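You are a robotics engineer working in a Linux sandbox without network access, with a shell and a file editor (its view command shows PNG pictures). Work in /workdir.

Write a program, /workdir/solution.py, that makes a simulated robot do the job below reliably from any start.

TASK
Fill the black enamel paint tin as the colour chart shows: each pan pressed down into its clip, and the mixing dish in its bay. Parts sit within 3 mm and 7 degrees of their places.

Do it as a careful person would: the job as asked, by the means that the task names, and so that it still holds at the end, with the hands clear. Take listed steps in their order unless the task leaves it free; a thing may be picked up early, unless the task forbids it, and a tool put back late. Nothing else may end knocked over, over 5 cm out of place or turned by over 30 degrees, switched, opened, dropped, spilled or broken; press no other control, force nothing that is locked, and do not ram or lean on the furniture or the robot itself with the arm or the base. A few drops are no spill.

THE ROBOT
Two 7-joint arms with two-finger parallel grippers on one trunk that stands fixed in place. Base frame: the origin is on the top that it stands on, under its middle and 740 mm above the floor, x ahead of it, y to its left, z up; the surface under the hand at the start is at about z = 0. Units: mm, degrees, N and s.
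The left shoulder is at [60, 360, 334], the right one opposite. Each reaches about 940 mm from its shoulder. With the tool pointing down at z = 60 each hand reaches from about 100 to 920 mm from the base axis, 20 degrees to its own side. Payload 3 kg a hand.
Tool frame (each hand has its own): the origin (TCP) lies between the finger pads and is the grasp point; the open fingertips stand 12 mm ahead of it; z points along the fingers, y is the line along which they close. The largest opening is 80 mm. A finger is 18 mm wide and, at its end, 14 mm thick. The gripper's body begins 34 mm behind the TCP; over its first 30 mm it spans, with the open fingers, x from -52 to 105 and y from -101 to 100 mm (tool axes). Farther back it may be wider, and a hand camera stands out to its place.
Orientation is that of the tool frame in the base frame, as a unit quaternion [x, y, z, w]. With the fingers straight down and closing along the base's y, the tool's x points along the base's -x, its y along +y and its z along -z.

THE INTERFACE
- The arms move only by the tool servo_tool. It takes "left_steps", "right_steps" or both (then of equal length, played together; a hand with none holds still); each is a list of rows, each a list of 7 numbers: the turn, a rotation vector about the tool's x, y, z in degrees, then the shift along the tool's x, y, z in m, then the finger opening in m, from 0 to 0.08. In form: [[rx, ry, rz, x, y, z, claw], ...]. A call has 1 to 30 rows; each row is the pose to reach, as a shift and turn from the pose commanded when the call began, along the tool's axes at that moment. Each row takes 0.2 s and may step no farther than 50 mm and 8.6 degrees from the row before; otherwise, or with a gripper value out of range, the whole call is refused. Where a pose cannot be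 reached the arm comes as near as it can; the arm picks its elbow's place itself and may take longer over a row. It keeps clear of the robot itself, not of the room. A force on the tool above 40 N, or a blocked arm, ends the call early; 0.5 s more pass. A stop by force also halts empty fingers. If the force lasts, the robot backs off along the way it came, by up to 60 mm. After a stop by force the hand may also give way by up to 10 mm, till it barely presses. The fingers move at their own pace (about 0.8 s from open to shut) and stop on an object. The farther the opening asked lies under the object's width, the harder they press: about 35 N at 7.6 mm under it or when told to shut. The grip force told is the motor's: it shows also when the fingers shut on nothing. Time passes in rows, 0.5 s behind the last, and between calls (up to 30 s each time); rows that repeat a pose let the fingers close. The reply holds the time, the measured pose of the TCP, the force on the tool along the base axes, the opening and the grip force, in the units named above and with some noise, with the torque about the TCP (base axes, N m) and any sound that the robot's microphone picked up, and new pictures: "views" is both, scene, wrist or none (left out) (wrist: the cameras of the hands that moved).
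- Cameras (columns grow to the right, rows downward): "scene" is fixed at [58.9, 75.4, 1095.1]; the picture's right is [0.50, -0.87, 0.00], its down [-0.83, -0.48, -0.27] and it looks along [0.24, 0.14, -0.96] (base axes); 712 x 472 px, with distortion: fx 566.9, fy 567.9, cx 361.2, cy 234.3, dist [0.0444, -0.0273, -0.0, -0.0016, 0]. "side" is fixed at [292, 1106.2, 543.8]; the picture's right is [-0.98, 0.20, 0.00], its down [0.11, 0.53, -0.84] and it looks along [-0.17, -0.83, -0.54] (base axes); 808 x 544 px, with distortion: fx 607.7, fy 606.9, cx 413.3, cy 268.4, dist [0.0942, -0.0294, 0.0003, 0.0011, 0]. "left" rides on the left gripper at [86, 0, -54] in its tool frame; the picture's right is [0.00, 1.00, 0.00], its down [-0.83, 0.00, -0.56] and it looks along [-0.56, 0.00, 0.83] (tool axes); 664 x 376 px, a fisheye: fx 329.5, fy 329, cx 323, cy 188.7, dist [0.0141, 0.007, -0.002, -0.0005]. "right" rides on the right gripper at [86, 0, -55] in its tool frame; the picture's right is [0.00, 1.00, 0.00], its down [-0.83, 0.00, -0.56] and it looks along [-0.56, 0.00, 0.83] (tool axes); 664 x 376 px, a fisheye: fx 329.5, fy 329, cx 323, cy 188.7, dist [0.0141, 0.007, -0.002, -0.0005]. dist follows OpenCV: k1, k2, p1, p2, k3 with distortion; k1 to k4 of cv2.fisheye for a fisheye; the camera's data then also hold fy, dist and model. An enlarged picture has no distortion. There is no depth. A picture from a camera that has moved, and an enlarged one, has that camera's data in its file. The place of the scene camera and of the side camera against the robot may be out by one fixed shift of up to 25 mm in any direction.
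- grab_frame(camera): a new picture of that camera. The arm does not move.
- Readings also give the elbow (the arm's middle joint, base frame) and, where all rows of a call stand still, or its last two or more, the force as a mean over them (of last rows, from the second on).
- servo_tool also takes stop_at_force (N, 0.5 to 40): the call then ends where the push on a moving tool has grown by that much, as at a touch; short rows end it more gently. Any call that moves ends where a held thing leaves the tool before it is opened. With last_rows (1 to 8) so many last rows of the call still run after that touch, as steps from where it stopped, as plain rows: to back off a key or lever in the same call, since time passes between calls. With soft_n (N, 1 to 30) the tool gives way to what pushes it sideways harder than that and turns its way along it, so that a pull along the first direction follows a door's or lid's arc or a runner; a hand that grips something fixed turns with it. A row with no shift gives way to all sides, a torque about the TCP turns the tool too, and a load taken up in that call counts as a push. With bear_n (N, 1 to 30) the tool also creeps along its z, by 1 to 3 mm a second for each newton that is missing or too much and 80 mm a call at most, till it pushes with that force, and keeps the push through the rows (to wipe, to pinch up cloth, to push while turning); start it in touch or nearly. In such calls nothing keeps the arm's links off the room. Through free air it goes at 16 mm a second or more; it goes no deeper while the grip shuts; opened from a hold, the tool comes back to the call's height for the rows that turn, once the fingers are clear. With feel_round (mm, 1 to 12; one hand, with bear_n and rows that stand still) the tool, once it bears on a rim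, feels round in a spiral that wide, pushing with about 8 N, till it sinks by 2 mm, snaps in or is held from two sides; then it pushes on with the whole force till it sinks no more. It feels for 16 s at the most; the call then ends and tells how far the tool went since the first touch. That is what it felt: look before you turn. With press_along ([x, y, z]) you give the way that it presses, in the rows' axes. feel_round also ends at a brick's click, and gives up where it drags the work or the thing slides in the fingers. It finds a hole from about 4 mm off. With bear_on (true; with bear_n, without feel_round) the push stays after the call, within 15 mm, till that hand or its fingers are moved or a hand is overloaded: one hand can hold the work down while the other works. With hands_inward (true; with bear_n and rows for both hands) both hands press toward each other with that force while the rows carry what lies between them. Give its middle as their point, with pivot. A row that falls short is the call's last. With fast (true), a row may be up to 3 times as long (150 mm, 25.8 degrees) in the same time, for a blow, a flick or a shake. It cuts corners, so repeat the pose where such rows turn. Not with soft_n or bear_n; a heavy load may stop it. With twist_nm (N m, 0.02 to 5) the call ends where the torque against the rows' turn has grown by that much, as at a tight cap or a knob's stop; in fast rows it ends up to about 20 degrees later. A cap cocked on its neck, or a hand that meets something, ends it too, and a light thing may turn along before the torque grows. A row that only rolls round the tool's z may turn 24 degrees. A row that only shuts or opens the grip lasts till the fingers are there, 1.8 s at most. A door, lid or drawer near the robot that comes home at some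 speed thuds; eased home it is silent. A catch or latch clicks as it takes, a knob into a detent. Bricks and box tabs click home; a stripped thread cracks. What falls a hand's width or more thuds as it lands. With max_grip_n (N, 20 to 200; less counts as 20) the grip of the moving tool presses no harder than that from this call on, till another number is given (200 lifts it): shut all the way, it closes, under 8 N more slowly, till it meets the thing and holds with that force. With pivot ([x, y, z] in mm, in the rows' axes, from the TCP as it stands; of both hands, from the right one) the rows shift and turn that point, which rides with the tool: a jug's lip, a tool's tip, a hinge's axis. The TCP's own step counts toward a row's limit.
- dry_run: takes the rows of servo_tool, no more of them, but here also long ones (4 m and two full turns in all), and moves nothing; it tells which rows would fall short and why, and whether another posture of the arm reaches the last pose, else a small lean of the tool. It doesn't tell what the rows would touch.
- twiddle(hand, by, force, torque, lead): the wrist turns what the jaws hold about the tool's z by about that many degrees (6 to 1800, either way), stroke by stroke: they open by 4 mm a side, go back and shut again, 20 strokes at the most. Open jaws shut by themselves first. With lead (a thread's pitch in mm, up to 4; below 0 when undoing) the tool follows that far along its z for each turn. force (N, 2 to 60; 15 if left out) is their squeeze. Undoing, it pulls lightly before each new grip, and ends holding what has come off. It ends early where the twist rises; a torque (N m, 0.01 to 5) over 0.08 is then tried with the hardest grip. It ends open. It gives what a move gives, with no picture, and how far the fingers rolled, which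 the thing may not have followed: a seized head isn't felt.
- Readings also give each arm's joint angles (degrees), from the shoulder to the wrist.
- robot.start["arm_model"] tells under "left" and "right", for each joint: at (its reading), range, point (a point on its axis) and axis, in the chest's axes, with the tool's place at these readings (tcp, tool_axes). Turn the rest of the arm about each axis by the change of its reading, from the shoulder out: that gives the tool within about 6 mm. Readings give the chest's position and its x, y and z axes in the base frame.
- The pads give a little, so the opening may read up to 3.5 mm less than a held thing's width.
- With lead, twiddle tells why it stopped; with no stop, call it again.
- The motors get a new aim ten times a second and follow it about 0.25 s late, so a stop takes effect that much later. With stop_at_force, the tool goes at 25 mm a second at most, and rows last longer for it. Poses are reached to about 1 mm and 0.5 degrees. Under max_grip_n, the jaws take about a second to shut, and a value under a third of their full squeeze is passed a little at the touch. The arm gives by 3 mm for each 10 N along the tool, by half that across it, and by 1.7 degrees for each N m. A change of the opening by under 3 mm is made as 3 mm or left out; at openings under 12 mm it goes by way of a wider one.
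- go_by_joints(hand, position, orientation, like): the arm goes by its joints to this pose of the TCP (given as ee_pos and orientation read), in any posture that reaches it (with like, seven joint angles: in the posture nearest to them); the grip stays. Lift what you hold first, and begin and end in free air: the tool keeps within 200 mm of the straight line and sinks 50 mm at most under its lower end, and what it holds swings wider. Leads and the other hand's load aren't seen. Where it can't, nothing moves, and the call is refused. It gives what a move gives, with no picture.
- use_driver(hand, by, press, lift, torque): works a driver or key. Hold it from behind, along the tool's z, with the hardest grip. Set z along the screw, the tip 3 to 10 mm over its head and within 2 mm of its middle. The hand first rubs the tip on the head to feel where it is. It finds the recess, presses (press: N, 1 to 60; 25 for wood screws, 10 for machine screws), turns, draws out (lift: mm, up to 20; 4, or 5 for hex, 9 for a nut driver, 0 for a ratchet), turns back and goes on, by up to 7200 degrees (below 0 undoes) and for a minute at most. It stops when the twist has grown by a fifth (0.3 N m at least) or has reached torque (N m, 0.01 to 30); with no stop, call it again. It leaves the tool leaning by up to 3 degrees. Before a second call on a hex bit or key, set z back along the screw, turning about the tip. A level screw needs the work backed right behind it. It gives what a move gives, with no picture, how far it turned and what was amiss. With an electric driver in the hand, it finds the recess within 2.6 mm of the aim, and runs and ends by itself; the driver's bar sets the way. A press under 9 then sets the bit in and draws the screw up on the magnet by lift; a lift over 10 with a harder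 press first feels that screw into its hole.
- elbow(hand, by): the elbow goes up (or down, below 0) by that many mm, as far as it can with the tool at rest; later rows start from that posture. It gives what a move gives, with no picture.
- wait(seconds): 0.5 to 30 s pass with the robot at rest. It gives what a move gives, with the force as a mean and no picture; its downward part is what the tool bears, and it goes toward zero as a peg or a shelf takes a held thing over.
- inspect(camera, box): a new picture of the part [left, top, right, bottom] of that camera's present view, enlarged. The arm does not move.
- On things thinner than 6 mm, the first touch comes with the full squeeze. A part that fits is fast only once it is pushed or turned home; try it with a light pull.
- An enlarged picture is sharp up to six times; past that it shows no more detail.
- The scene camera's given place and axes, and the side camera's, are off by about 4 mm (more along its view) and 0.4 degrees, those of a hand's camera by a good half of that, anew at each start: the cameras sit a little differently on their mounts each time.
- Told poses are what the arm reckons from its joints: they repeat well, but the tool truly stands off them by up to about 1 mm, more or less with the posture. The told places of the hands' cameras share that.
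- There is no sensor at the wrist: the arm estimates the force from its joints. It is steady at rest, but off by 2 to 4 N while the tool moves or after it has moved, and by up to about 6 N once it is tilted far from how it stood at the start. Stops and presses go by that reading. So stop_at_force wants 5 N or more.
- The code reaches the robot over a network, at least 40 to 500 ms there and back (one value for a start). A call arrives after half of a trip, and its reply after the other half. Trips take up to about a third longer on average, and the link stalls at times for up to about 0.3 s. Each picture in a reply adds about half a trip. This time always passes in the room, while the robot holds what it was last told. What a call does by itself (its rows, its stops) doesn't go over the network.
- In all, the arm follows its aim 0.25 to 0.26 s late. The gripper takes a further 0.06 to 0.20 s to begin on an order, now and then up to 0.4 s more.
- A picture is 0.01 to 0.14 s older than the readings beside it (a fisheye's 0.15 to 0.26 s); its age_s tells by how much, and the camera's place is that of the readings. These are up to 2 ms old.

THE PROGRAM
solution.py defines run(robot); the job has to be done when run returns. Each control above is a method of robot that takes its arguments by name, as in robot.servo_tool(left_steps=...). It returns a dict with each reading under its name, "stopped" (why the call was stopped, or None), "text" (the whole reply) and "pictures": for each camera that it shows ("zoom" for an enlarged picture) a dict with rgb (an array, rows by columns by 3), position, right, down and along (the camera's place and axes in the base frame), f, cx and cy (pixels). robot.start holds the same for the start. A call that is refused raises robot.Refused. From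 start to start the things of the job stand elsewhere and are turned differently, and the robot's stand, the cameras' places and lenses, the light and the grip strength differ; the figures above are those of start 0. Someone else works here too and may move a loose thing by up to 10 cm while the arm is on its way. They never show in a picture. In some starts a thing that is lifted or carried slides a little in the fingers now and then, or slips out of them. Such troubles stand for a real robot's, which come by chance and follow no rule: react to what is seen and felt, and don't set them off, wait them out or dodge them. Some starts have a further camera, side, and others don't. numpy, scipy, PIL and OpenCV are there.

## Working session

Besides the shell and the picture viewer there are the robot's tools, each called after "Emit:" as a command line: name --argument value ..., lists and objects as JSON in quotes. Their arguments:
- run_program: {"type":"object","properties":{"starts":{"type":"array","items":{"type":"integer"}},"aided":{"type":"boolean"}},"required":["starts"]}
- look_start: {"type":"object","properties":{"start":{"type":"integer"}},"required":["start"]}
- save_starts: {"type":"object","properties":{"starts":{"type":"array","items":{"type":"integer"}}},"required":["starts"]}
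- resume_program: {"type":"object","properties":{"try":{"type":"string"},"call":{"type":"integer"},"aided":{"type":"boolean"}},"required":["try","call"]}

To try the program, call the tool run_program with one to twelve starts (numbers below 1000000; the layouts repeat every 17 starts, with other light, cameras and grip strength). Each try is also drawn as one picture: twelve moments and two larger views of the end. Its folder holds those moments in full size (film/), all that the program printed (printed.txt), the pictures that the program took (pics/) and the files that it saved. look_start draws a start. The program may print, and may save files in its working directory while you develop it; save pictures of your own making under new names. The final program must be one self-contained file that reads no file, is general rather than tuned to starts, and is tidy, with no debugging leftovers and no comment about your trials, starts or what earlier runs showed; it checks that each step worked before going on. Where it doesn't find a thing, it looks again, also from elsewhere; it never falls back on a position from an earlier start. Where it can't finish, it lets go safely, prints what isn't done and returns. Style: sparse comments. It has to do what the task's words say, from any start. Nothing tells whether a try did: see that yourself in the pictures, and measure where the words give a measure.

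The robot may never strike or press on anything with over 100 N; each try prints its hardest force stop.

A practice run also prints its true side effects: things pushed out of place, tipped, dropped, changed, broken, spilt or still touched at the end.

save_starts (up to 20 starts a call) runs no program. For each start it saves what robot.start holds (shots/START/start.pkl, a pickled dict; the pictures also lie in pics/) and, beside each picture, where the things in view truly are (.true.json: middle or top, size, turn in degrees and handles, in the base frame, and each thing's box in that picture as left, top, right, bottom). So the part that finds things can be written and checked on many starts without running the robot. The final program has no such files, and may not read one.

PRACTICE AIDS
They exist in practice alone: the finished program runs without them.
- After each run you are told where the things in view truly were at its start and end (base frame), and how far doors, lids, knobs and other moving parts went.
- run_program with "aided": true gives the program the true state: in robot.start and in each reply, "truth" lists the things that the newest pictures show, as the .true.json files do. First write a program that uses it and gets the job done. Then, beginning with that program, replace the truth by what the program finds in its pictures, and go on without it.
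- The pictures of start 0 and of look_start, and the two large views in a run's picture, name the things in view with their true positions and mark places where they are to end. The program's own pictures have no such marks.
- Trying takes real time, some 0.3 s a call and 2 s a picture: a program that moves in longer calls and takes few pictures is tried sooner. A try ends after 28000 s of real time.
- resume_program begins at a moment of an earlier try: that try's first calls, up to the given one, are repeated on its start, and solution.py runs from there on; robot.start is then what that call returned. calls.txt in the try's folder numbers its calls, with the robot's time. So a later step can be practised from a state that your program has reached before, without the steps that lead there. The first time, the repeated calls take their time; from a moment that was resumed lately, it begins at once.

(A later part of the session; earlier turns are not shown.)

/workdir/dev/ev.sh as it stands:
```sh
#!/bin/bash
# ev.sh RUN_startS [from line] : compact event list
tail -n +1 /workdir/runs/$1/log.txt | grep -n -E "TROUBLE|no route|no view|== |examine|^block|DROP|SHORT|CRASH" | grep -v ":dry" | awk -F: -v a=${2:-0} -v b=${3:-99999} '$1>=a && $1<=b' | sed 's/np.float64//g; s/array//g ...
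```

```bash
cd /workdir && for s in 8 11 2; do echo "--- $s"; dev/ev.sh 026_start$s | tr '|' '\n' | grep -v -E "block 0\.[78]|no view" | sed 's/== //' | cut -c1-60 | tr '\n' '|' | sed 's/[0-9]*:ex 3 \[[-0-9 ]*\] None|/./g'; echo; done
```

```text
--- 8
72:direct 4 left s180l10 17 [ 429.3 -254.8 0 ]|93:DROP 4 [216 252 0] [210 254 131]|94:T the part was lost |113:ex 1 [210 254 131] None|.....214:block 0.96 19.0 [223 231 12]|215:block 0.9 12.0 [223 236 5]|216:block 0.93 12.0 [222 230 9]|217:ex 2 [243 272 0] 0.96, 19, [222, 232, 13]|237:ex 2 [222 232 13] None|238:direct 9 right s0l10 6 [ 376.7 -108.6 6 ]|244:T the part is not where it was |250:direct 9 right s0l0 7 [390.9 -41.3 6 ]|264:DROP 9 [246 49 0] [246 49 119]|265:T the part was lost |280:block 1.4 19.0 [268 65 5]|282:ex 3 [246 49 119] 1.4, 19, [270, 67, 6]|292:block 1.37 19.0 [271 66 4]|293:ex 3 [270 67 6] 1.37, 19, [270, 67, 5]|294:stage None right s90l-10 15 [269.9 67.4 5.2] [260 -50 0]|315:direct 9 right s0l0 7 [259.8 -50.6 6 ]|336:T something lies in the place |368:block 1.03 19.0 [223 229 10]|369:block 0.9 12.0 [222 237 4]|370:ex 2 [246 246 44] 1.03, 19, [222, 231, 11]|390:ex 2 [222 231 11] None|391:direct 9 right s0l10 9 [160.5 29.9 0 ]|414:T something lies in the place |447:block 1.02 19.0 [221 228 6]|448:ex 2 [245 246 45] 1.02, 19, [220, 230, 7]|471:block 0.95 12.0 [217 230 10]|472:block 0.9 12.0 [221 232 7]|.474:direct 12 right s180l0 7 [136.6 88.4 0 ]|489:DROP 12 [120 90 0] [120 90 130]|490:T the part was lost |514:block 1.33 12.0 [120 93 -1]|515:ex 3 [120 90 130] 1.33, 12, [123, 93, 0]|528:block 1.53 12.0 [122 93 -1]|530:ex 3 [123 93 0] 1.53, 12, [124, 93, 0]|531:roll left s0l30 [12 30 19] [123.9 93 0 ] [120 90 5]|556:direct 7 left s0l10 10 [377.7 460.8 0 ]|574:DROP 7 [295 251 0] [301 251 137]|575:T the part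 was lost |592:block 1.04 19.0 [280 252 12]|596:ex 3 [301 251 137] 1.04, 19, [278, 257, 12]|608:block 1.23 19.0 [280 252 12]|610:ex 3 [278 257 12] 1.23, 19, [277, 257, 12]|611:stage None right s0l-10 2 [277.5 257.1 11.8] [260 -50 0]|635:direct 7 right s0l10 4 [261.8 -48.7 6 ]|666:direct 12 right s0l10 3 [131.4 90.4 0 ]|698:direct 14 right s0l10 5 [306.1 -94.1 6 ]|713:DROP 14 [215 236 0] [220 234 114]|714:T the part was lost |731:ex 1 [220 234 114] None|747:block 1.27 19.0 [241 240 10]|748:block 0.94 12.0 [220 232 9]|750:ex 3 [249 124 78] 1.27, 19, [242, 243, 11]|766:block 1.67 19.0 [242 241 5]|767:block 0.96 12.0 [221 235 8]|769:ex 2 [242 243 11] 1.67, 19, [242, 241, 6]|770:stage None right s270l-10 17 [242.1 241 6.3] [140 150 0]|776:T the right hand was stopped: stopped in row 4 right han|800:block 1.54 19.0 [243 241 6]|804:ex 2 [244 243 10] 1.54, 19, [243, 242, 7]|805:stage None left s0l40 19 [242.5 241.5 7.3] [160 250 0]|843:direct 14 right s0l-20 10 [160.6 250.3 0 ]|878:direct 9 right s0l-20 20 [281.1 389.7 6 ]|900:T something lies in the place |933:block 1.01 19.0 [221 228 6]|934:block 0.94 19.0 [219 229 6]|936:ex 2 [245 247 46] 1.01, 19, [220, 230, 7]|.962:direct 9 right s0l-10 33 [160.4 210.2 0 ]|985:T something lies in the place |1017:block 0.98 19.0 [224 231 13]|1018:ex 2 [246 252 42] 0.98, 19, [223, 232, 14]|1037:ex 2 [223 232 14] None|1038:direct 9 left s0l30 33 [160.2 70 0 ]|1060:T something lies in the place |1095:block 0.91 12.0 [221 232 6]|.1098:stage 9 right s0l0 2 [139.7 129.9 0 ] [160 -30 0]|1118:direct 9 left s0l-10 29 [160.7 -29.7 0 ]|1144:T something lies in the place |.1179:direct 9 right s180l30 52 [140.1 69.9 0 ]|1202:T something lies in the place |1228:block 0.94 12.0 [221 234 6]|.1231:direct 16 right s180l0 3 [494.8 -51.9 0 ]|1248:DROP 16 [326 131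 0] [326 131 79]|1249:T the part was lost |1265:block 1.19 40.0 [322 127 20]|1268:ex 3 [326 131 79] 1.19, 40, [322, 127, 21]|1283:block 1.37 40.0 [322 127 19]|1285:block 0.92 19.0 [296 140 20]|1286:block 1.03 19.0 [321 121 21]|1290:ex 3 [383 70 53] 1.37, 40, [322, 127, 20]|..1340:block 1.37 40.0 [322 127 19]|1342:block 1.01 19.0 [320 131 10]|1344:block 0.97 19.0 [318 125 17]|1346:ex 3 [242 74 0] 1.37, 40, [321, 127, 20]|.1382:block 1.02 19.0 [221 232 7]|1385:ex 3 [327 324 0] 1.02, 19, [221, 233, 8]|1396:block 1.42 40.0 [322 127 20]|1399:block 0.96 40.0 [318 122 10]|1402:ex 3 [321 127 20] 1.42, 40, [322, 127, 21]|1403:stage 16 right s90l10 0 [321.8 127.1 21 ] [120 90 0]|1450:block 0.9 12.0 [223 231 5]|.1452:direct 16 right s180l0 6 [119.2 90.9 0 ]|..1539:block 0.94 12.0 [309 34 18]|.1567:ex 2 [223 232 10] None|1583:block 0.98 19.0 [221 231 5]|1584:ex 3 [300 218 0] 0.98, 19, [220, 231, 6]|1608:block 0.98 12.0 [221 230 8]|1611:ex 3 [220 231 6] 0.98, 12, [215, 231, 7]|1612:stage None right s270l10 3 [214.6 231 7.4] [140 150 0]|1647:block 1.52 12.0 [140 149 -1]|1652:ex 2 [141 150 0] 1.52, 12, [141, 149, 0]|1653:roll right s180l-5 [12 30 19] [140.7 149 0 ] [140 150 5|1680:direct 4 right s0l0 5 [145.5 141.8 0 ]||
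--- 11
72:direct 4 left s0l10 6 [ 438.2 -173.3 0 ]|88:DROP 4 [348 51 0] [353 52 145]|89:T the part was lost |105:block 1.37 19.0 [382 62 14]|108:ex 3 [381 60 10] 1.37, 19, [381, 60, 15]|109:stage None left s90l0 0 [381.3 60 15 ] [160 10 0]|140:block 1.49 19.0 [160 11 -1]|141:ex 3 [160 11 0] 1.49, 19, [160, 10, 0]|142:roll right s0l50 [19 30 12] [159.5 9.8 0 ] [160 10 9]|.179:direct 9 right s0l0 5 [183.5 107.4 0 ]|194:DROP 9 [240 131 0] [240 130 134]|195:T the part was lost |.....293:ex 0 [ 75 240 0] None|311:block 0.92 12.0 [274 227 8]|......447:ex 1 [ 228 -450 0] None|457:direct 5 left s180l0 5 [ 249.2 -223.7 6 ]|474:DROP 5 [ 240 -230 0] [ 240 -229 143]|475:T the part was lost |496:block 1.01 19.0 [ 344 -292 16]|497:ex 2 [ 240 -229 143] 1.01, 19, [ 345, -289, 17]|.510:direct 11 right s180l10 11 [ 76.5 145.1 0 ]|526:DROP 11 [351 92 0] [346 92 122]|527:T the part was lost |542:block 1.45 19.0 [408 18 8]|543:ex 3 [346 92 122] 1.45, 19, [408, 16, 8]|553:block 1.42 19.0 [407 17 7]|556:block 0.91 12.0 [528 102 12]|558:ex 3 [408 16 8] 1.42, 19, [408, 17, 8]|559:stage None right s180l0 5 [407.8 17.2 7.8] [160 10 0]|572:T something is in the way |.603:direct 11 right s0l0 5 [160.6 107.9 0 ]|634:direct 5 left s0l10 5 [ 256.9 -240.8 6 ]|668:direct 6 left s180l0 7 [ 295.3 -369.8 0 ]|686:DROP 6 [346 -26 0] [346 -26 154]|687:T the part was lost |703:block 1.28 12.0 [290 -33 4]|704:ex 3 [346 -26 154] 1.28, 12, [290, -33, 5]|715:block 1.27 12.0 [169 15 -2]|716:block 1.13 12.0 [290 -32 5]|718:ex 3 [290 -33 5] 1.27, 12, [168, 14, 0]|719:roll left s180l-25 [12 30 19] [168.2 14.4 0 ] [160 10 5]|743:direct 4 left s180l10 5 [164.8 2.7 0 ]|774:direct 16 left s180l0 2 [ 316.3 -196.2 6 ]|789:DROP 16 [320 92 0] [319 92 79]|790:T the part was lost |806:block 1.31 40.0 [311 94 19]|807:block 1.31 12.0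 [289 -33 4]|812:ex 3 [319 92 79] 1.31, 12, [289, -33, 5]|823:block 1.19 12.0 [290 -32 4]|825:block 1.01 40.0 [311 94 18]|826:ex 3 [289 -33 5] 1.19, 12, [290, -32, 5]|827:stage None left s90l0 0 [289.5 -32.5 5 ] [160 -30 0]|857:block 1.53 12.0 [160 -30 -1]|858:ex 3 [160 -30 0] 1.53, 12, [160, -30, 0]|859:roll left s180l-5 [12 30 19] [159.8 -29.6 0.2] [160 -30 |883:direct 6 left s0l10 9 [163.1 -22.4 0 ]|900:T the tin is not where it was |923:block 1.11 40.0 [311 94 20]|924:ex 3 [318 30 70] 1.11, 40, [309, 97, 21]|935:block 1.45 40.0 [311 95 19]|940:block 0.95 19.0 [307 99 16]|941:ex 3 [309 97 21] 1.45, 40, [309, 98, 20]|942:stage 16 right s0l0 -1 [308.8 97.9 19.7] [160 70 0]|967:direct 6 right s180l10 20 [ 280.3 -190.2 6 ]|987:T the tin is not where it was |.1010:direct 6 right s0l0 8 [159.6 149.7 0 ]|1041:direct 16 right s180l0 5 [159.8 64 0 ]|..1116:block 0.91 19.0 [329 29 21]|...1177:ex 2 [516 103 0] None|1199:ex 2 [103 146 0] None|...1271:ex 2 [ 136 -150 0] None|.1309:block 0.92 19.0 [274 480 9]|1310:ex 2 [240 523 0] None|1342:ex 1 [ 213 -353 0] None|...1428:ex 3 [415 54 0] 0.8, 12, [523, 73, 12]|1439:ex 2 [523 73 12] None|..1493:ex 3 [415 54 0] 0.88, 19, [329, 28, 24]|.|
--- 2
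72:direct 5 left s180l10 11 [286.7 -56.7 6 ]|91:DROP 5 [270 246 0] [276 247 114]|92:T the part was lost |....175:block 1.5 12.0 [148 279 -0]|176:ex 2 [243 272 0] 1.5, 12, [149, 280, 1]|190:ex 1 [149 280 1] None|191:direct 6 left s180l10 13 [245.6 -22.9 6 ]|209:DROP 6 [271 225 0] [276 226 123]|210:T the part was lost |227:block 1.17 12.0 [148 280 -3]|228:block 1.0 19.0 [269 221 12]|230:ex 3 [276 226 123] 1.17, 12, [148, 281, 0]|239:ex 0 [148 281 0] None|240:direct 4 right s0l0 7 [ 83.3 102.1 0 ]|257:DROP 4 [120 170 0] [120 170 151]|258:T the part was lost |277:block 1.54 19.0 [109 142 -1]|278:block 1.08 12.0 [148 280 -1]|281:block 0.93 19.0 [234 172 13]|282:block 0.94 12.0 [147 276 2]|285:ex 2 [109 144 0] 1.54, 19, [109, 143, 0]|286:stage None right s0l-10 1 [108.8 143.3 0 ] [ 140 -130 0]|323:block 1.67 19.0 [ 139 -132 -2]|324:block 1.15 19.0 [ 142 -128 7]|325:block 1.11 19.0 [ 264 -129 16]|327:ex 2 [ 140 -131 0] 1.67, 19, [ 140, -129, 0]|328:roll right s180l-25 [19 30 12] [ 140.4 -129.1 0 ] [ 140 |366:block 1.6 12.0 [ 144 -122 -0]|367:block 1.1 19.0 [ 263 -129 16]|368:block 0.99 12.0 [ 151 -123 8]|369:ex 2 [ 140 -130 0] 1.6, 12, [ 144, -122, 1]|370:roll right s180l-15 [12 30 19] [ 144.3 -122.2 0.5] [ 140|381:T there is no way to get there |398:block 1.45 12.0 [ 144 -123 -0]|400:ex 3 [ 144 -122 1] 1.45, 12, [ 144, -123, 1]|401:roll left s180l-5 [12 30 19] [ 143.6 -123.2 0.7] [ 140 -|430:direct 4 left s180l0 19 [ 143.8 -122.3 0 ]|466:direct 15 left s0l10 16 [ 255.3 -253.6 0 ]|483:DROP 15 [220 35 0] [225 34 135]|484:T the part was lost |500:block 1.32 12.0 [300 56 4]|501:ex 3 [225 34 135] 1.32, 12, [299, 55, 5]|512:block 1.34 12.0 [299 55 4]|513:ex 3 [299 55 5] 1.34, 12, [299, 55, 5]|514:stage None right s90l0 1 [299 55.1 4.9] [300 -50 0]|547:block 1.67 12.0 [299 -50 5]|549:ex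 3 [300 -50 6] 1.67, 12, [299, -50, 6]|550:roll right s180l-5 [12 30 19] [299.4 -50.2 6.2] [300 -50|573:direct 7 right s0l0 4 [157.2 101.9 0 ]|588:DROP 7 [392 225 0] [391 225 128]|589:T the part was lost |604:block 1.5 19.0 [352 231 14]|605:block 1.22 19.0 [268 220 13]|606:block 0.91 12.0 [356 230 10]|607:ex 3 [391 225 128] 1.5, 19, [353, 233, 14]|617:block 1.48 19.0 [353 231 14]|618:block 1.1 19.0 [269 219 13]|619:ex 3 [353 233 14] 1.48, 19, [353, 233, 15]|620:stage None right s180l-20 2 [353 233.4 14.6] [280 390 0]|642:direct 7 right s0l0 17 [280.7 390.6 6 ]|676:direct 15 right s0l0 2 [304.9 -60.2 6 ]|707:direct 16 right s180l0 2 [392.6 -61.9 6 ]|722:DROP 16 [220 108 0] [219 108 79]|723:T the part was lost |738:block 1.34 40.0 [237 104 19]|739:block 1.2 19.0 [269 220 12]|740:block 0.92 40.0 [245 74 17]|746:ex 3 [219 108 79] 1.34, 40, [237, 103, 20]|761:block 1.47 40.0 [237 104 19]|762:block 0.9 40.0 [244 73 17]|764:block 1.04 19.0 [239 101 24]|766:ex 3 [277 52 55] 1.47, 40, [238, 103, 20]|....854:block 1.48 12.0 [148 279 -1]|855:block 1.24 19.0 [268 221 14]|856:block 1.18 12.0 [146 282 3]|857:block 1.01 12.0 [300 206 11]|858:block 0.96 12.0 [300 180 18]|859:ex 2 [241 301 0] 1.48, 12, [148, 280, 0]|870:block 1.49 40.0 [237 104 20]|871:block 1.2 19.0 [269 220 12]|873:block 0.99 19.0 [237 99 22]|877:ex 3 [238 103 20] 1.49, 40, [238, 104, 21]|878:stage 16 right s180l0 -1 [237.5 103.8 20.8] [140 110 0]|908:ex 0 [148 280 0] None|909:direct 16 right s0l0 6 [140.3 110.2 0 ]|952:block 1.11 19.0 [269 219 13]|955:ex 3 [302 219 0] 1.11, 19, [268, 220, 14]|965:block 1.36 12.0 [148 279 -1]|966:block 1.26 19.0 [269 220 13]|967:ex 3 [268 220 14] 1.36, 12, [148, 279, 0]|968:stage None left s255l55 40 [148.3 279.3 0.2] [140 150 0]|979:T the fingers did not close on the part |996:ex 0 [148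 279 0] None|1012:block 1.23 19.0 [269 219 13]|1013:ex 3 [302 219 0] 1.23, 19, [269, 220, 14]|1024:block 1.32 12.0 [147 280 -0]|1025:block 1.24 19.0 [269 220 14]|1027:ex 3 [269 220 14] 1.32, 12, [147, 281, 1]|1028:stage None right s270l55 37 [147.5 280.6 0.7] [120 150 |1036:T the hand did not get to the part |1060:ex 1 [147 281 1] None|1074:block 1.05 19.0 [269 221 11]|1075:ex 3 [269 220 10] 1.05, 19, [269, 221, 12]|1076:stage None right s0l0 1 [269.1 221 11.7] [280 390 0]|1119:block 1.65 19.0 [280 391 3]|1120:block 0.9 12.0 [280 392 3]|1122:ex 3 [280 389 6] 1.65, 19, [280, 391, 4]|1123:roll left s0l50 [19 30 12] [279.6 390.9 3.8] [280 390 9|1168:block 1.75 12.0 [290 390 3]|1169:ex 3 [280 390 6] 1.75, 12, [290, 390, 4]|1170:roll right s180l-5 [12 30 19] [289.8 390.2 3.8] [280 39|1195:direct 6 right s0l0 12 [288.3 384.4 6 ]|...1299:block 1.23 12.0 [146 281 -0]|1300:block 1.01 12.0 [153 278 8]|1302:block 1.02 12.0 [298 181 19]|1303:ex 2 [245 311 0] 1.23, 12, [147, 281, 0]|1313:ex 0 [147 281 0] None|...1382:block 1.23 12.0 [146 280 -1]|1383:block 1.05 12.0 [151 282 7]|1385:ex 2 [267 335 0] 1.23, 12, [147, 281, 0]||
```

```bash
cd /workdir && ls src dev && wc -l src/* && cat dev/build.sh dev/final.sh && cat src/70_bench.py
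```

```text
dev:
base.py
build.sh
cam.py
carry.py
drops.py
dry_main.py
ed.py
ev.sh
exs.py
fake.py
feas.py
final.py
final.sh
hooks.py
ins.py
ins2.py
ins3.py
kin.py
ks.py
kv.py
main_res.py
mont.py
ov.py
plot.py
refu.py
sect.py
survey_main.py
t_block.py
t_chart.py
t_clutter.py
t_dish.py
t_ex.py
t_full.py
t_held.py
t_held2.py
t_keep.py
t_map.py
t_near.py
t_plan.py
t_ref.py
t_ref2.py
t_rims.py
t_route.py
t_study.py
t_study2.py

src:
00_head.py
10_body.py
20_room.py
30_camera.py
35_shape.py
40_things.py
45_clutter.py
60_hand.py
70_bench.py
80_plan.py
90_job.py
    38 src/00_head.py
   160 src/10_body.py
   150 src/20_room.py
    58 src/30_camera.py
   127 src/35_shape.py
   214 src/40_things.py
    72 src/45_clutter.py
   188 src/60_hand.py
   343 src/70_bench.py
   253 src/80_plan.py
   340 src/90_job.py
  1943 total
#!/bin/bash
# dev build: build.sh [extra main file]
cd /workdir; cat src/*.py dev/hooks.py "$@" > solution.py; python3 -m py_compile solution.py && echo built
#!/bin/bash
# final build: the sources without their log lines
cd /workdir; cat src/*.py | grep -v -E '^\s*(if .*: )?(log|keep)\(' | python3 -c "import sys; sys.stdout.write(sys.stdin.read().rstrip()+'\n')" > ${1:-solution.py}; python3 -m py_compile ${1:-solution.py} && echo built final
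# ---------------------------------------------------------------- what lies where

SPOTS = {'right': [(490, 60), (490, -170), (400, -400), (230, -400), (290, -170), (90, -170), (100, 40), (80, 190),
                   (290, 60)],
         'left': [(80, 530), (80, 740), (290, 740), (490, 740), (490, 520), (290, 520), (290, 290), (490, 290)]}


class Bench:
    """Keeps track of the tin, the chart and the loose parts."""

    def __init__(self, robot):
        chest = np.array(robot.start['chest position'])
        self.room = Room({name: Arm(name, robot.start['arm_model'][name], chest) for name in SPOTS})
        self.hands = {name: Hand(robot, self.room, name) for name in SPOTS}
        self.hand = self.hands['right']
        self.clutter = Clutter()
        self.tin = self.chart = None
        self.looks = 0
        self.loose, self.filled, self.wholes, self.area, self.misses = [], set(), [], [], []

    def use(self, hand):
        self.hand = hand
        if not self.hands[self.room.mate(hand.arm).name].park():
            raise Trouble('the idle arm could not make way')
        return hand

    def place(self, index):
        return Pose(self.tin(PLACES[index]), self.tin.R)

    def take_out(self, part):
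        self.loose.remove(part)
        self.misses = [spot for spot in self.misses if norm(spot - part.pose.centre) > 12]
        self.refresh()

    def fill(self, index, part):
        self.filled.add(index)
        self.take_out(part)

    def refresh(self):
        """Tells the planner where the things are now."""
        solids = self.room.solids
        for key in [key for key in solids if isinstance(key, Part)]:
            del solids[key]
        solids.update({part: [part.pose.solid(part.size, margin=0.5)] for part in self.loose})
        if self.tin:
            for key, v in (('tin', 0), ('lid', 125)):
                solids[key] = [self.tin.solid((263, 124, 14.2), (0, v, 0), rounding=8)]
                for side in (-1, 1):
                    solids[key] += [self.tin.solid((260, 3.5, 21.5), (0, v + 60.5 * side, 0)),
                                    self.tin.solid((3.5, 121, 21.5), (130 * side, v, 0))]
            solids['tin'] += self.seated()
        if self.chart:
            ridge = self.chart[0]([0, 297, 0])
            back = Pose(ridge, turn('z', yaw_of(self.chart[0].R)) @ turn('x', -59.5))
            solids['chart'] = [Solid(self.chart[0]([0, 146, 0]), (420, 302, 3), self.chart[0].R, margin=3),
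                               Solid(back([0, 148.5, 0]), (420, 297, 3), back.R, margin=8)]

    def view_spot(self, hand, spot, size=320, **options):
        """A whole and an enlarged picture from above a spot."""
        spot = np.array([*spot[:2], 10.0])
        if not hand.face(spot, **options):
            log('no view', spot)
            return []
        return [hand.picture(), hand.close_up(spot, (size, size), turn('z', yaw_of(hand.tool.R)))]

    def read_chart(self, hand, y):
        if hand.face(np.array([560, y, 120.0]), (430,), (40, 50), (-15, 0, 15)):
            found = find_chart(hand.picture())
            log('chart', found and (found[0].centre.round(), round(found[2], 2)))
            if found and (not self.chart or found[2] > self.chart[2]):
                self.chart = found

    def aside(self, spot, distance):
        """A place near a spot, in another direction each time."""
        self.looks += 1
        return np.r_[spot[:2], 0] + turn('z', 137 * self.looks)[:, 0] * distance

    def survey(self, scatter):
        """Looks over the whole bench with both hands, staying high above what is not yet known."""
        self.room.solids['unseen'] = [Solid((500, 0, 80), (1200, 3000, 160)), Solid((750, 0, 145), (500, 3000, 290))]
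        for hand in self.hands.values():
            if hand.aim.centre[2] < 365:
                hand.glide(Pose(np.array([min(hand.aim.centre[0], 440), hand.aim.centre[1], 370]), hand.aim.R), 40)
        views = []
        for name, y in (('right', 30), ('left', 330)):
            hand = self.use(self.hands[name])
            own = [view for spot in SPOTS[name] for view in self.view_spot(hand, self.aside(spot, scatter))]
            hand.calibrate(own)
            views += own
            self.read_chart(hand, y + scatter)
        for y in (180, 480, -120, 260, 100):
            if not self.chart or self.chart[2] < 0.6:
                self.read_chart(self.use(self.hands['left' if y > 100 else 'right']), y + scatter)
        self.study(views)

    def study(self, views):
        wholes, zooms = views[::2], views[1::2]
        self.wholes += wholes
        self.track_tin(views)
        self.loose = []
        for view in zooms:
            self.clutter.add_rims(view)
            self.take_in(view, view.slide(view.origin + view.axes[:, 2], 10), 420)
        self.area += [part.pose.centre for part in self.loose]
        self.area += list(self.tin(PLACES)) if self.tin else []
        self.map_clutter()

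    def track_tin(self, views):
        """Takes the tin's pose from pairs of pictures, if they clearly show it elsewhere than known."""
        score, tin = find_tin(views[::2])
        log('find tin', round(score, 2), tin and tin.centre.round(1))
        if score < 0.35:
            return
        tin, met = TIN.settle(views, Pose(tin.centre * [1, 1, 0], tin.R), 3, 1.5)
        if self.tin:
            old = TIN.settle(views, self.tin, 3, 1.5)[1]
            log('   old', len(old), old.mean().round(2), 'new', len(met), met.mean().round(2))
            if len(old) < 40 or met.mean() < old.mean() + 0.12:
                return
        log('TIN', tin.centre.round(1), round(yaw_of(tin.R), 1))
        self.tin = tin

    def is_inside(self, spots, margin=0.0):
        """Whether places lie amid the things seen, and so on the bench."""
        sides = ConvexHull(np.array(self.area)[:, :2], qhull_options='QJ').equations
        return (spots[..., :2] @ sides[:, :2].T + sides[:, 2]).max(-1) < margin

    def map_clutter(self):
        self.refresh()
        if self.chart and self.tin:
            solids = self.room.solids
            solids.pop('unseen', None)
            flat = [solid for key in solids.keys() - {'chart'} for solid in solids[key] if max(solid.half) < 200]
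            self.clutter.carve(self.wholes, flat, solids['chart'])
            self.clutter.update()
            self.room.clutter = self.clutter

    def take_in(self, view, spot, size, afresh=False):
        """Adds the parts that a picture shows; afresh, it also drops those that it should show and doesn't."""
        found = find_pans(view, spot, size) + find_dish(view, spot, size)
        for part in found:
            if self.over_tin(part.pose):
                top = part.size[2] * UP
                part.pose = Pose(view.slide(part.pose(top), 22) - top, part.pose.R)
            part.stray |= self.over_tin(part.pose) or self.missed(part.pose) > 1
        found = [part for part in found if not any(self.is_at(part, index, 7) for index in self.filled)]
        for old in self.loose[:]:
            same = [new for new in found if (new.shape is DISH) == (old.shape is DISH)
                    and norm(new.pose.centre - old.pose.centre) < 0.47 * old.size[1]]
            if same and not afresh and not old.stray and (same[0].stray or old.blur < same[0].blur):
                found.remove(same[0])
            elif same or (afresh and not old.stray and np.abs(old.pose.centre - spot)[:2].max() < size / 2 - 20
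                          and view.sees(sheet(old.pose(12 * UP), old.size[:2] + 12, 4, old.pose.R)).all()
                          and not self.measure(view, old, 3)):
                self.loose.remove(old)
        self.loose += found
        self.refresh()

    def missed(self, pose):
        """How often a part was expected here and not got."""
        return sum(norm((pose.centre - spot)[:2]) < 7 for spot in self.misses)

    def seated(self):
        return [self.place(index).solid(DISH_SIZE if index == BAY else PAN_SIZE + [1, 1, 0]) for index in self.filled]

    def measure(self, view, part, shift):
        """Fits a part anew near where it is known to lie; tells whether it is there."""
        others, pose = [other.pose.solid(other.size) for other in self.loose if other is not part], part.pose
        for spread, yaw, height, finest in ((shift, 8, 0, 3), (3, 3, 5, 0.8), (1.5, 2, 4, 0.1)):
            pose, met = part.shape.settle([view], pose, spread, yaw, height, others, finest)
        log('sight', part.pose.centre.round(1), pose.centre.round(2), round(yaw_of(pose.R), 1), len(met), met.mean().round(2))
        if len(met) < 0.55 * len(part.shape.sign) or met.mean() < (0.42 if part.shape is DISH else 0.55):
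            return False
        level = TRAY * (pose.centre[2] + 0.5 > TRAY / 2)
        if abs(level - pose.centre[2]) < 2.5:
            top = part.size[2] * UP
            pose = Pose(view.slide(pose(top), level + top[2]) - top, pose.R)
            pose, _ = part.shape.settle([view], pose, 1, 1, 0, others, 0.1)
        part.pose, part.blur = pose, blur_at(view, pose)
        return True

    def sight(self, hand, part):
        """Measures a part from close by, and its neighbours with it."""
        view = hand.close_up(part.pose(12 * UP), part.size[:2] + 50, part.pose.R)
        if not self.measure(view, part, 7):
            self.misses.append(part.pose.centre)
            raise Trouble('the part is not where it was')
        for other in self.loose:
            if other is not part and not other.stray and norm(other.pose.centre - part.pose.centre) < 60:
                self.measure(view, other, 4)
        self.refresh()

    def sight_tin(self, hand, index):
        view = hand.close_up(self.place(index).centre, (100, 130), self.tin.R)
        covers = self.seated() + [(hand.tool @ hand.held).solid(hand.part.size + 2)]
        tin, met = TIN.settle([view], self.tin, 4, 1.5, 0, covers, 0.1)
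        log('tin', tin.centre.round(2), round(yaw_of(tin.R), 2), len(met), met.mean().round(2))
        moved = norm(tin(PLACES[index]) - self.tin(PLACES[index])) > 4.8 or norm(tin.R[:, 0] - self.tin.R[:, 0]) > 0.03
        if fits := len(met) > 5 and met.mean() > 0.36:
            self.tin = tin
            self.refresh()
        if moved or not fits:
            raise Trouble('the tin is not where it was')

    def view_with_either(self, hand, spot, size, **options):
        for one in sorted(self.hands.values(), key=lambda one: one is not hand):
            if (views := self.view_spot(self.use(one), spot, size, **options)) or one.part:
                return views
        return []

    def look_about(self, spot, hand=None):
        """Looks anew at the things round a spot; gives the enlarged picture."""
        views = self.view_with_either(hand or self.hand, self.aside(spot, 20), 300, distances=(300, 360, 420))
        if not views:
            return None
        self.track_tin(views)
        self.take_in(views[1], spot, 300, afresh=True)
        return views[1]

    def may_lie(self, shape, pose):
        """Whether a stray could rest so: on something, amid the work, and where no other part is."""
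        middle, bottom = pose(shape.size[2] / 2 * UP), sheet(pose.centre, shape.size[:2], 3, pose.R)
        parts = self.seated() + [part.pose.solid(part.size) for part in self.loose]
        borne = pose.centre[2] < 12.5 or any(solid.distance(bottom).min() < 3 for solid in
                                             parts + self.room.solids['tin'] + self.room.solids['lid'])
        low, high = (9, 12.5) if self.in_line(shape, pose) else (3.5 if self.over_tin(pose) else -3, np.inf)
        return (borne and low < pose.centre[2] < high and self.is_inside(middle, 90)
                and all(solid.distance(middle) > 3 for solid in parts))

    def in_line(self, shape, pose):
        """Whether a pan would lie square in a row of clips, where an empty clip looks much like one."""
        top = self.tin.local(pose(12 * UP))
        return (shape is FLIPPED and (np.abs(top - PLACES[:BAY])[:, :2] < (12, 7)).all(1).any()
                and abs(wrap(yaw_of(pose.R) - yaw_of(self.tin.R), 180)) < 9)

    def examine(self, spot, least=0.95):
        """Looks at a spot from three sides for a stray, and gives the likeliest."""
        aim = self.aside(spot, 10)
        views = [view for yaw in (0, 120, 240) for view in self.view_with_either(
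            self.hand, aim, 280, distances=(300, 360), slants=(24,), yaws=range(yaw, yaw + 61, 30))[1:]]
        old = [part for part in self.loose if part.stray and norm((part.pose.centre - spot)[:2]) < 100]
        self.loose = [part for part in self.loose if part not in old]
        lacking = self.lacking()
        shapes = [DISH] * (BAY in lacking) + [FLIPPED, TIPPED] * bool(lacking - {BAY})
        best = None
        for score, shape, pose in find_blocks(views, shapes, spot, 280, self.may_lie) if len(views) > 1 else ():
            score += 0.15 * any(norm((part.pose.centre - pose.centre)[:2]) < 12 for part in old)
            score -= 0.1 * (self.missed(pose) + self.in_line(shape, pose))
            if score > 0.75: log('block', round(score, 2), shape.size[0], pose.centre.round())
            if score > least:
                least, best = score, self.stray_at(views, shape, pose, old)
        log('examine', len(views), spot.round(), best and (round(float(least), 2), int(best.size[0]), best.pose.centre.round()))
        self.loose += [best] if best else []
        self.refresh()
        return best

    def stray_at(self, views, shape, pose, old):
        """Tells which way up a stray lies, and takes it as level under its top's middle."""
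        if shape is TIPPED:
            known = [np.sign(part.pose.R[:, 0] @ pose.R[:, 0]) for part in old
                     if part.shape is TIPPED and norm(part.pose.centre - pose.centre) < 30]
            pose = pose.moved(spin=180 * ((known[0] if known else paint_side(views, pose)) < 0))
        elif shape is FLIPPED:
            seeing = [view for view in views if view.sees(pose(12 * UP))]
            shape = PAN if min((paint_of(view, pose).min() for view in seeing), default=0) < BARE - 0.03 else shape
        centre = pose(shape.size[2] * UP) - shape.size[2] * UP
        centre[2] = max(centre[2] + 1, 0)
        return Part(shape, Pose(centre, turn('z', yaw_of(pose.R))), stray=True)

    def lacking(self):
        return set(range(len(PLACES))) - self.filled - set(self.wanted())

    def nameless(self):
        """The strays that may be a lacking pan."""
        wanted = self.wanted().values()
        return [part for part in self.loose if part.stray and part not in wanted and self.lacking() - {BAY}]

    def is_short(self):
        """Whether a part is lacking and there is no stray that may be it."""
        return bool(self.lacking()) and not self.nameless()

    def search(self, trail, least=0.95):
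        """Looks along a trail and then over the bench, nearest places first, till a lacking part shows up."""
        spots = sorted(((self.aside(spot, 50), self.hands[name]) for name in SPOTS for spot in SPOTS[name]),
                       key=lambda pair: norm(pair[0] - trail[0]))
        for spot, hand in [(spot, None) for spot in trail] + spots:
            if self.is_short():
                self.look_about(spot, hand)
            if self.is_short() and self.is_inside(spot, 90):
                self.examine(spot, least)
        self.map_clutter()

    def check(self):
        """Looks at the filled tin and gives the places where the right part is not seen."""
        faults = set(self.filled)
        for _ in range(3):
            view = faults and self.look_about(self.tin.centre)
            if view:
                faults &= self.faults(view)
        return faults

    def faults(self, view):
        tin = TIN.settle([view], self.tin, 4, 1.5, 0, self.seated())[0]
        seats = {index: Pose(tin(PLACES[index]), tin.R) for index in sorted(self.filled)}
        pans = [index for index in seats if index != BAY and view.sees(seats[index](PAN.middle)).all()]
        faults = set(seats)
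        if pans:
            paints = [paint_of(view, PAN.settle([view], seats[index], 1.5, 2)[0]) for index in pans]
            gaps = colour_gaps(paints, self.chart[1][pans])
            log('check', gaps.diagonal().round(2), (gaps.argmin(1) == np.arange(len(pans))).all())
            faults -= {pans[i] for i, j in zip(*linear_sum_assignment(gaps ** 2)) if i == j and gaps[i, j] < 0.25}
        if BAY in seats:
            dish, met = DISH.settle([view], seats[BAY], 3, 3)
            log('check dish', seats[BAY].local(dish.centre).round(1), len(met), met.mean().round(2))
            if len(met) > 20 and met.mean() > 0.45 and norm(dish.centre - seats[BAY].centre) < 3:
                faults.remove(BAY)
        return faults

    def over_tin(self, pose):
        """Whether a place is over the tin or its open lid."""
        return bool(self.tin) and (np.abs(self.tin.local(pose.centre)[:2] - [0, 62]) < (131, 124)).all()

    def is_at(self, part, index, slack):
        """Whether this is the part for a place and lies there."""
        off = self.place(index).inverse() @ part.pose
        if norm(off.centre[:2]) > slack or abs(wrap(yaw_of(off.R), 180)) > 3 * slack:
            return False
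        if index == BAY:
            return part.shape is DISH
        return part.colour is not None and colour_gaps([part.colour], self.chart[1][[index]])[0, 0] < 0.27

    def wanted(self):
        """The loose parts by their places in the tin."""
        pans = [part for part in self.loose if part.colour is not None]
        empty = [index for index in range(BAY) if index not in self.filled]
        parts = {BAY: part for part in self.loose if part.shape is DISH and BAY not in self.filled}
        if pans and empty:
            gaps = colour_gaps([pan.colour for pan in pans], self.chart[1][empty]).clip(max=0.3) ** 2
            pairs = linear_sum_assignment(gaps + [[0.01 * pan.stray] for pan in pans])
            parts.update({empty[j]: pans[i] for i, j in zip(*pairs) if gaps[i, j] < 0.2 ** 2})
        return dict(sorted(parts.items()))
```

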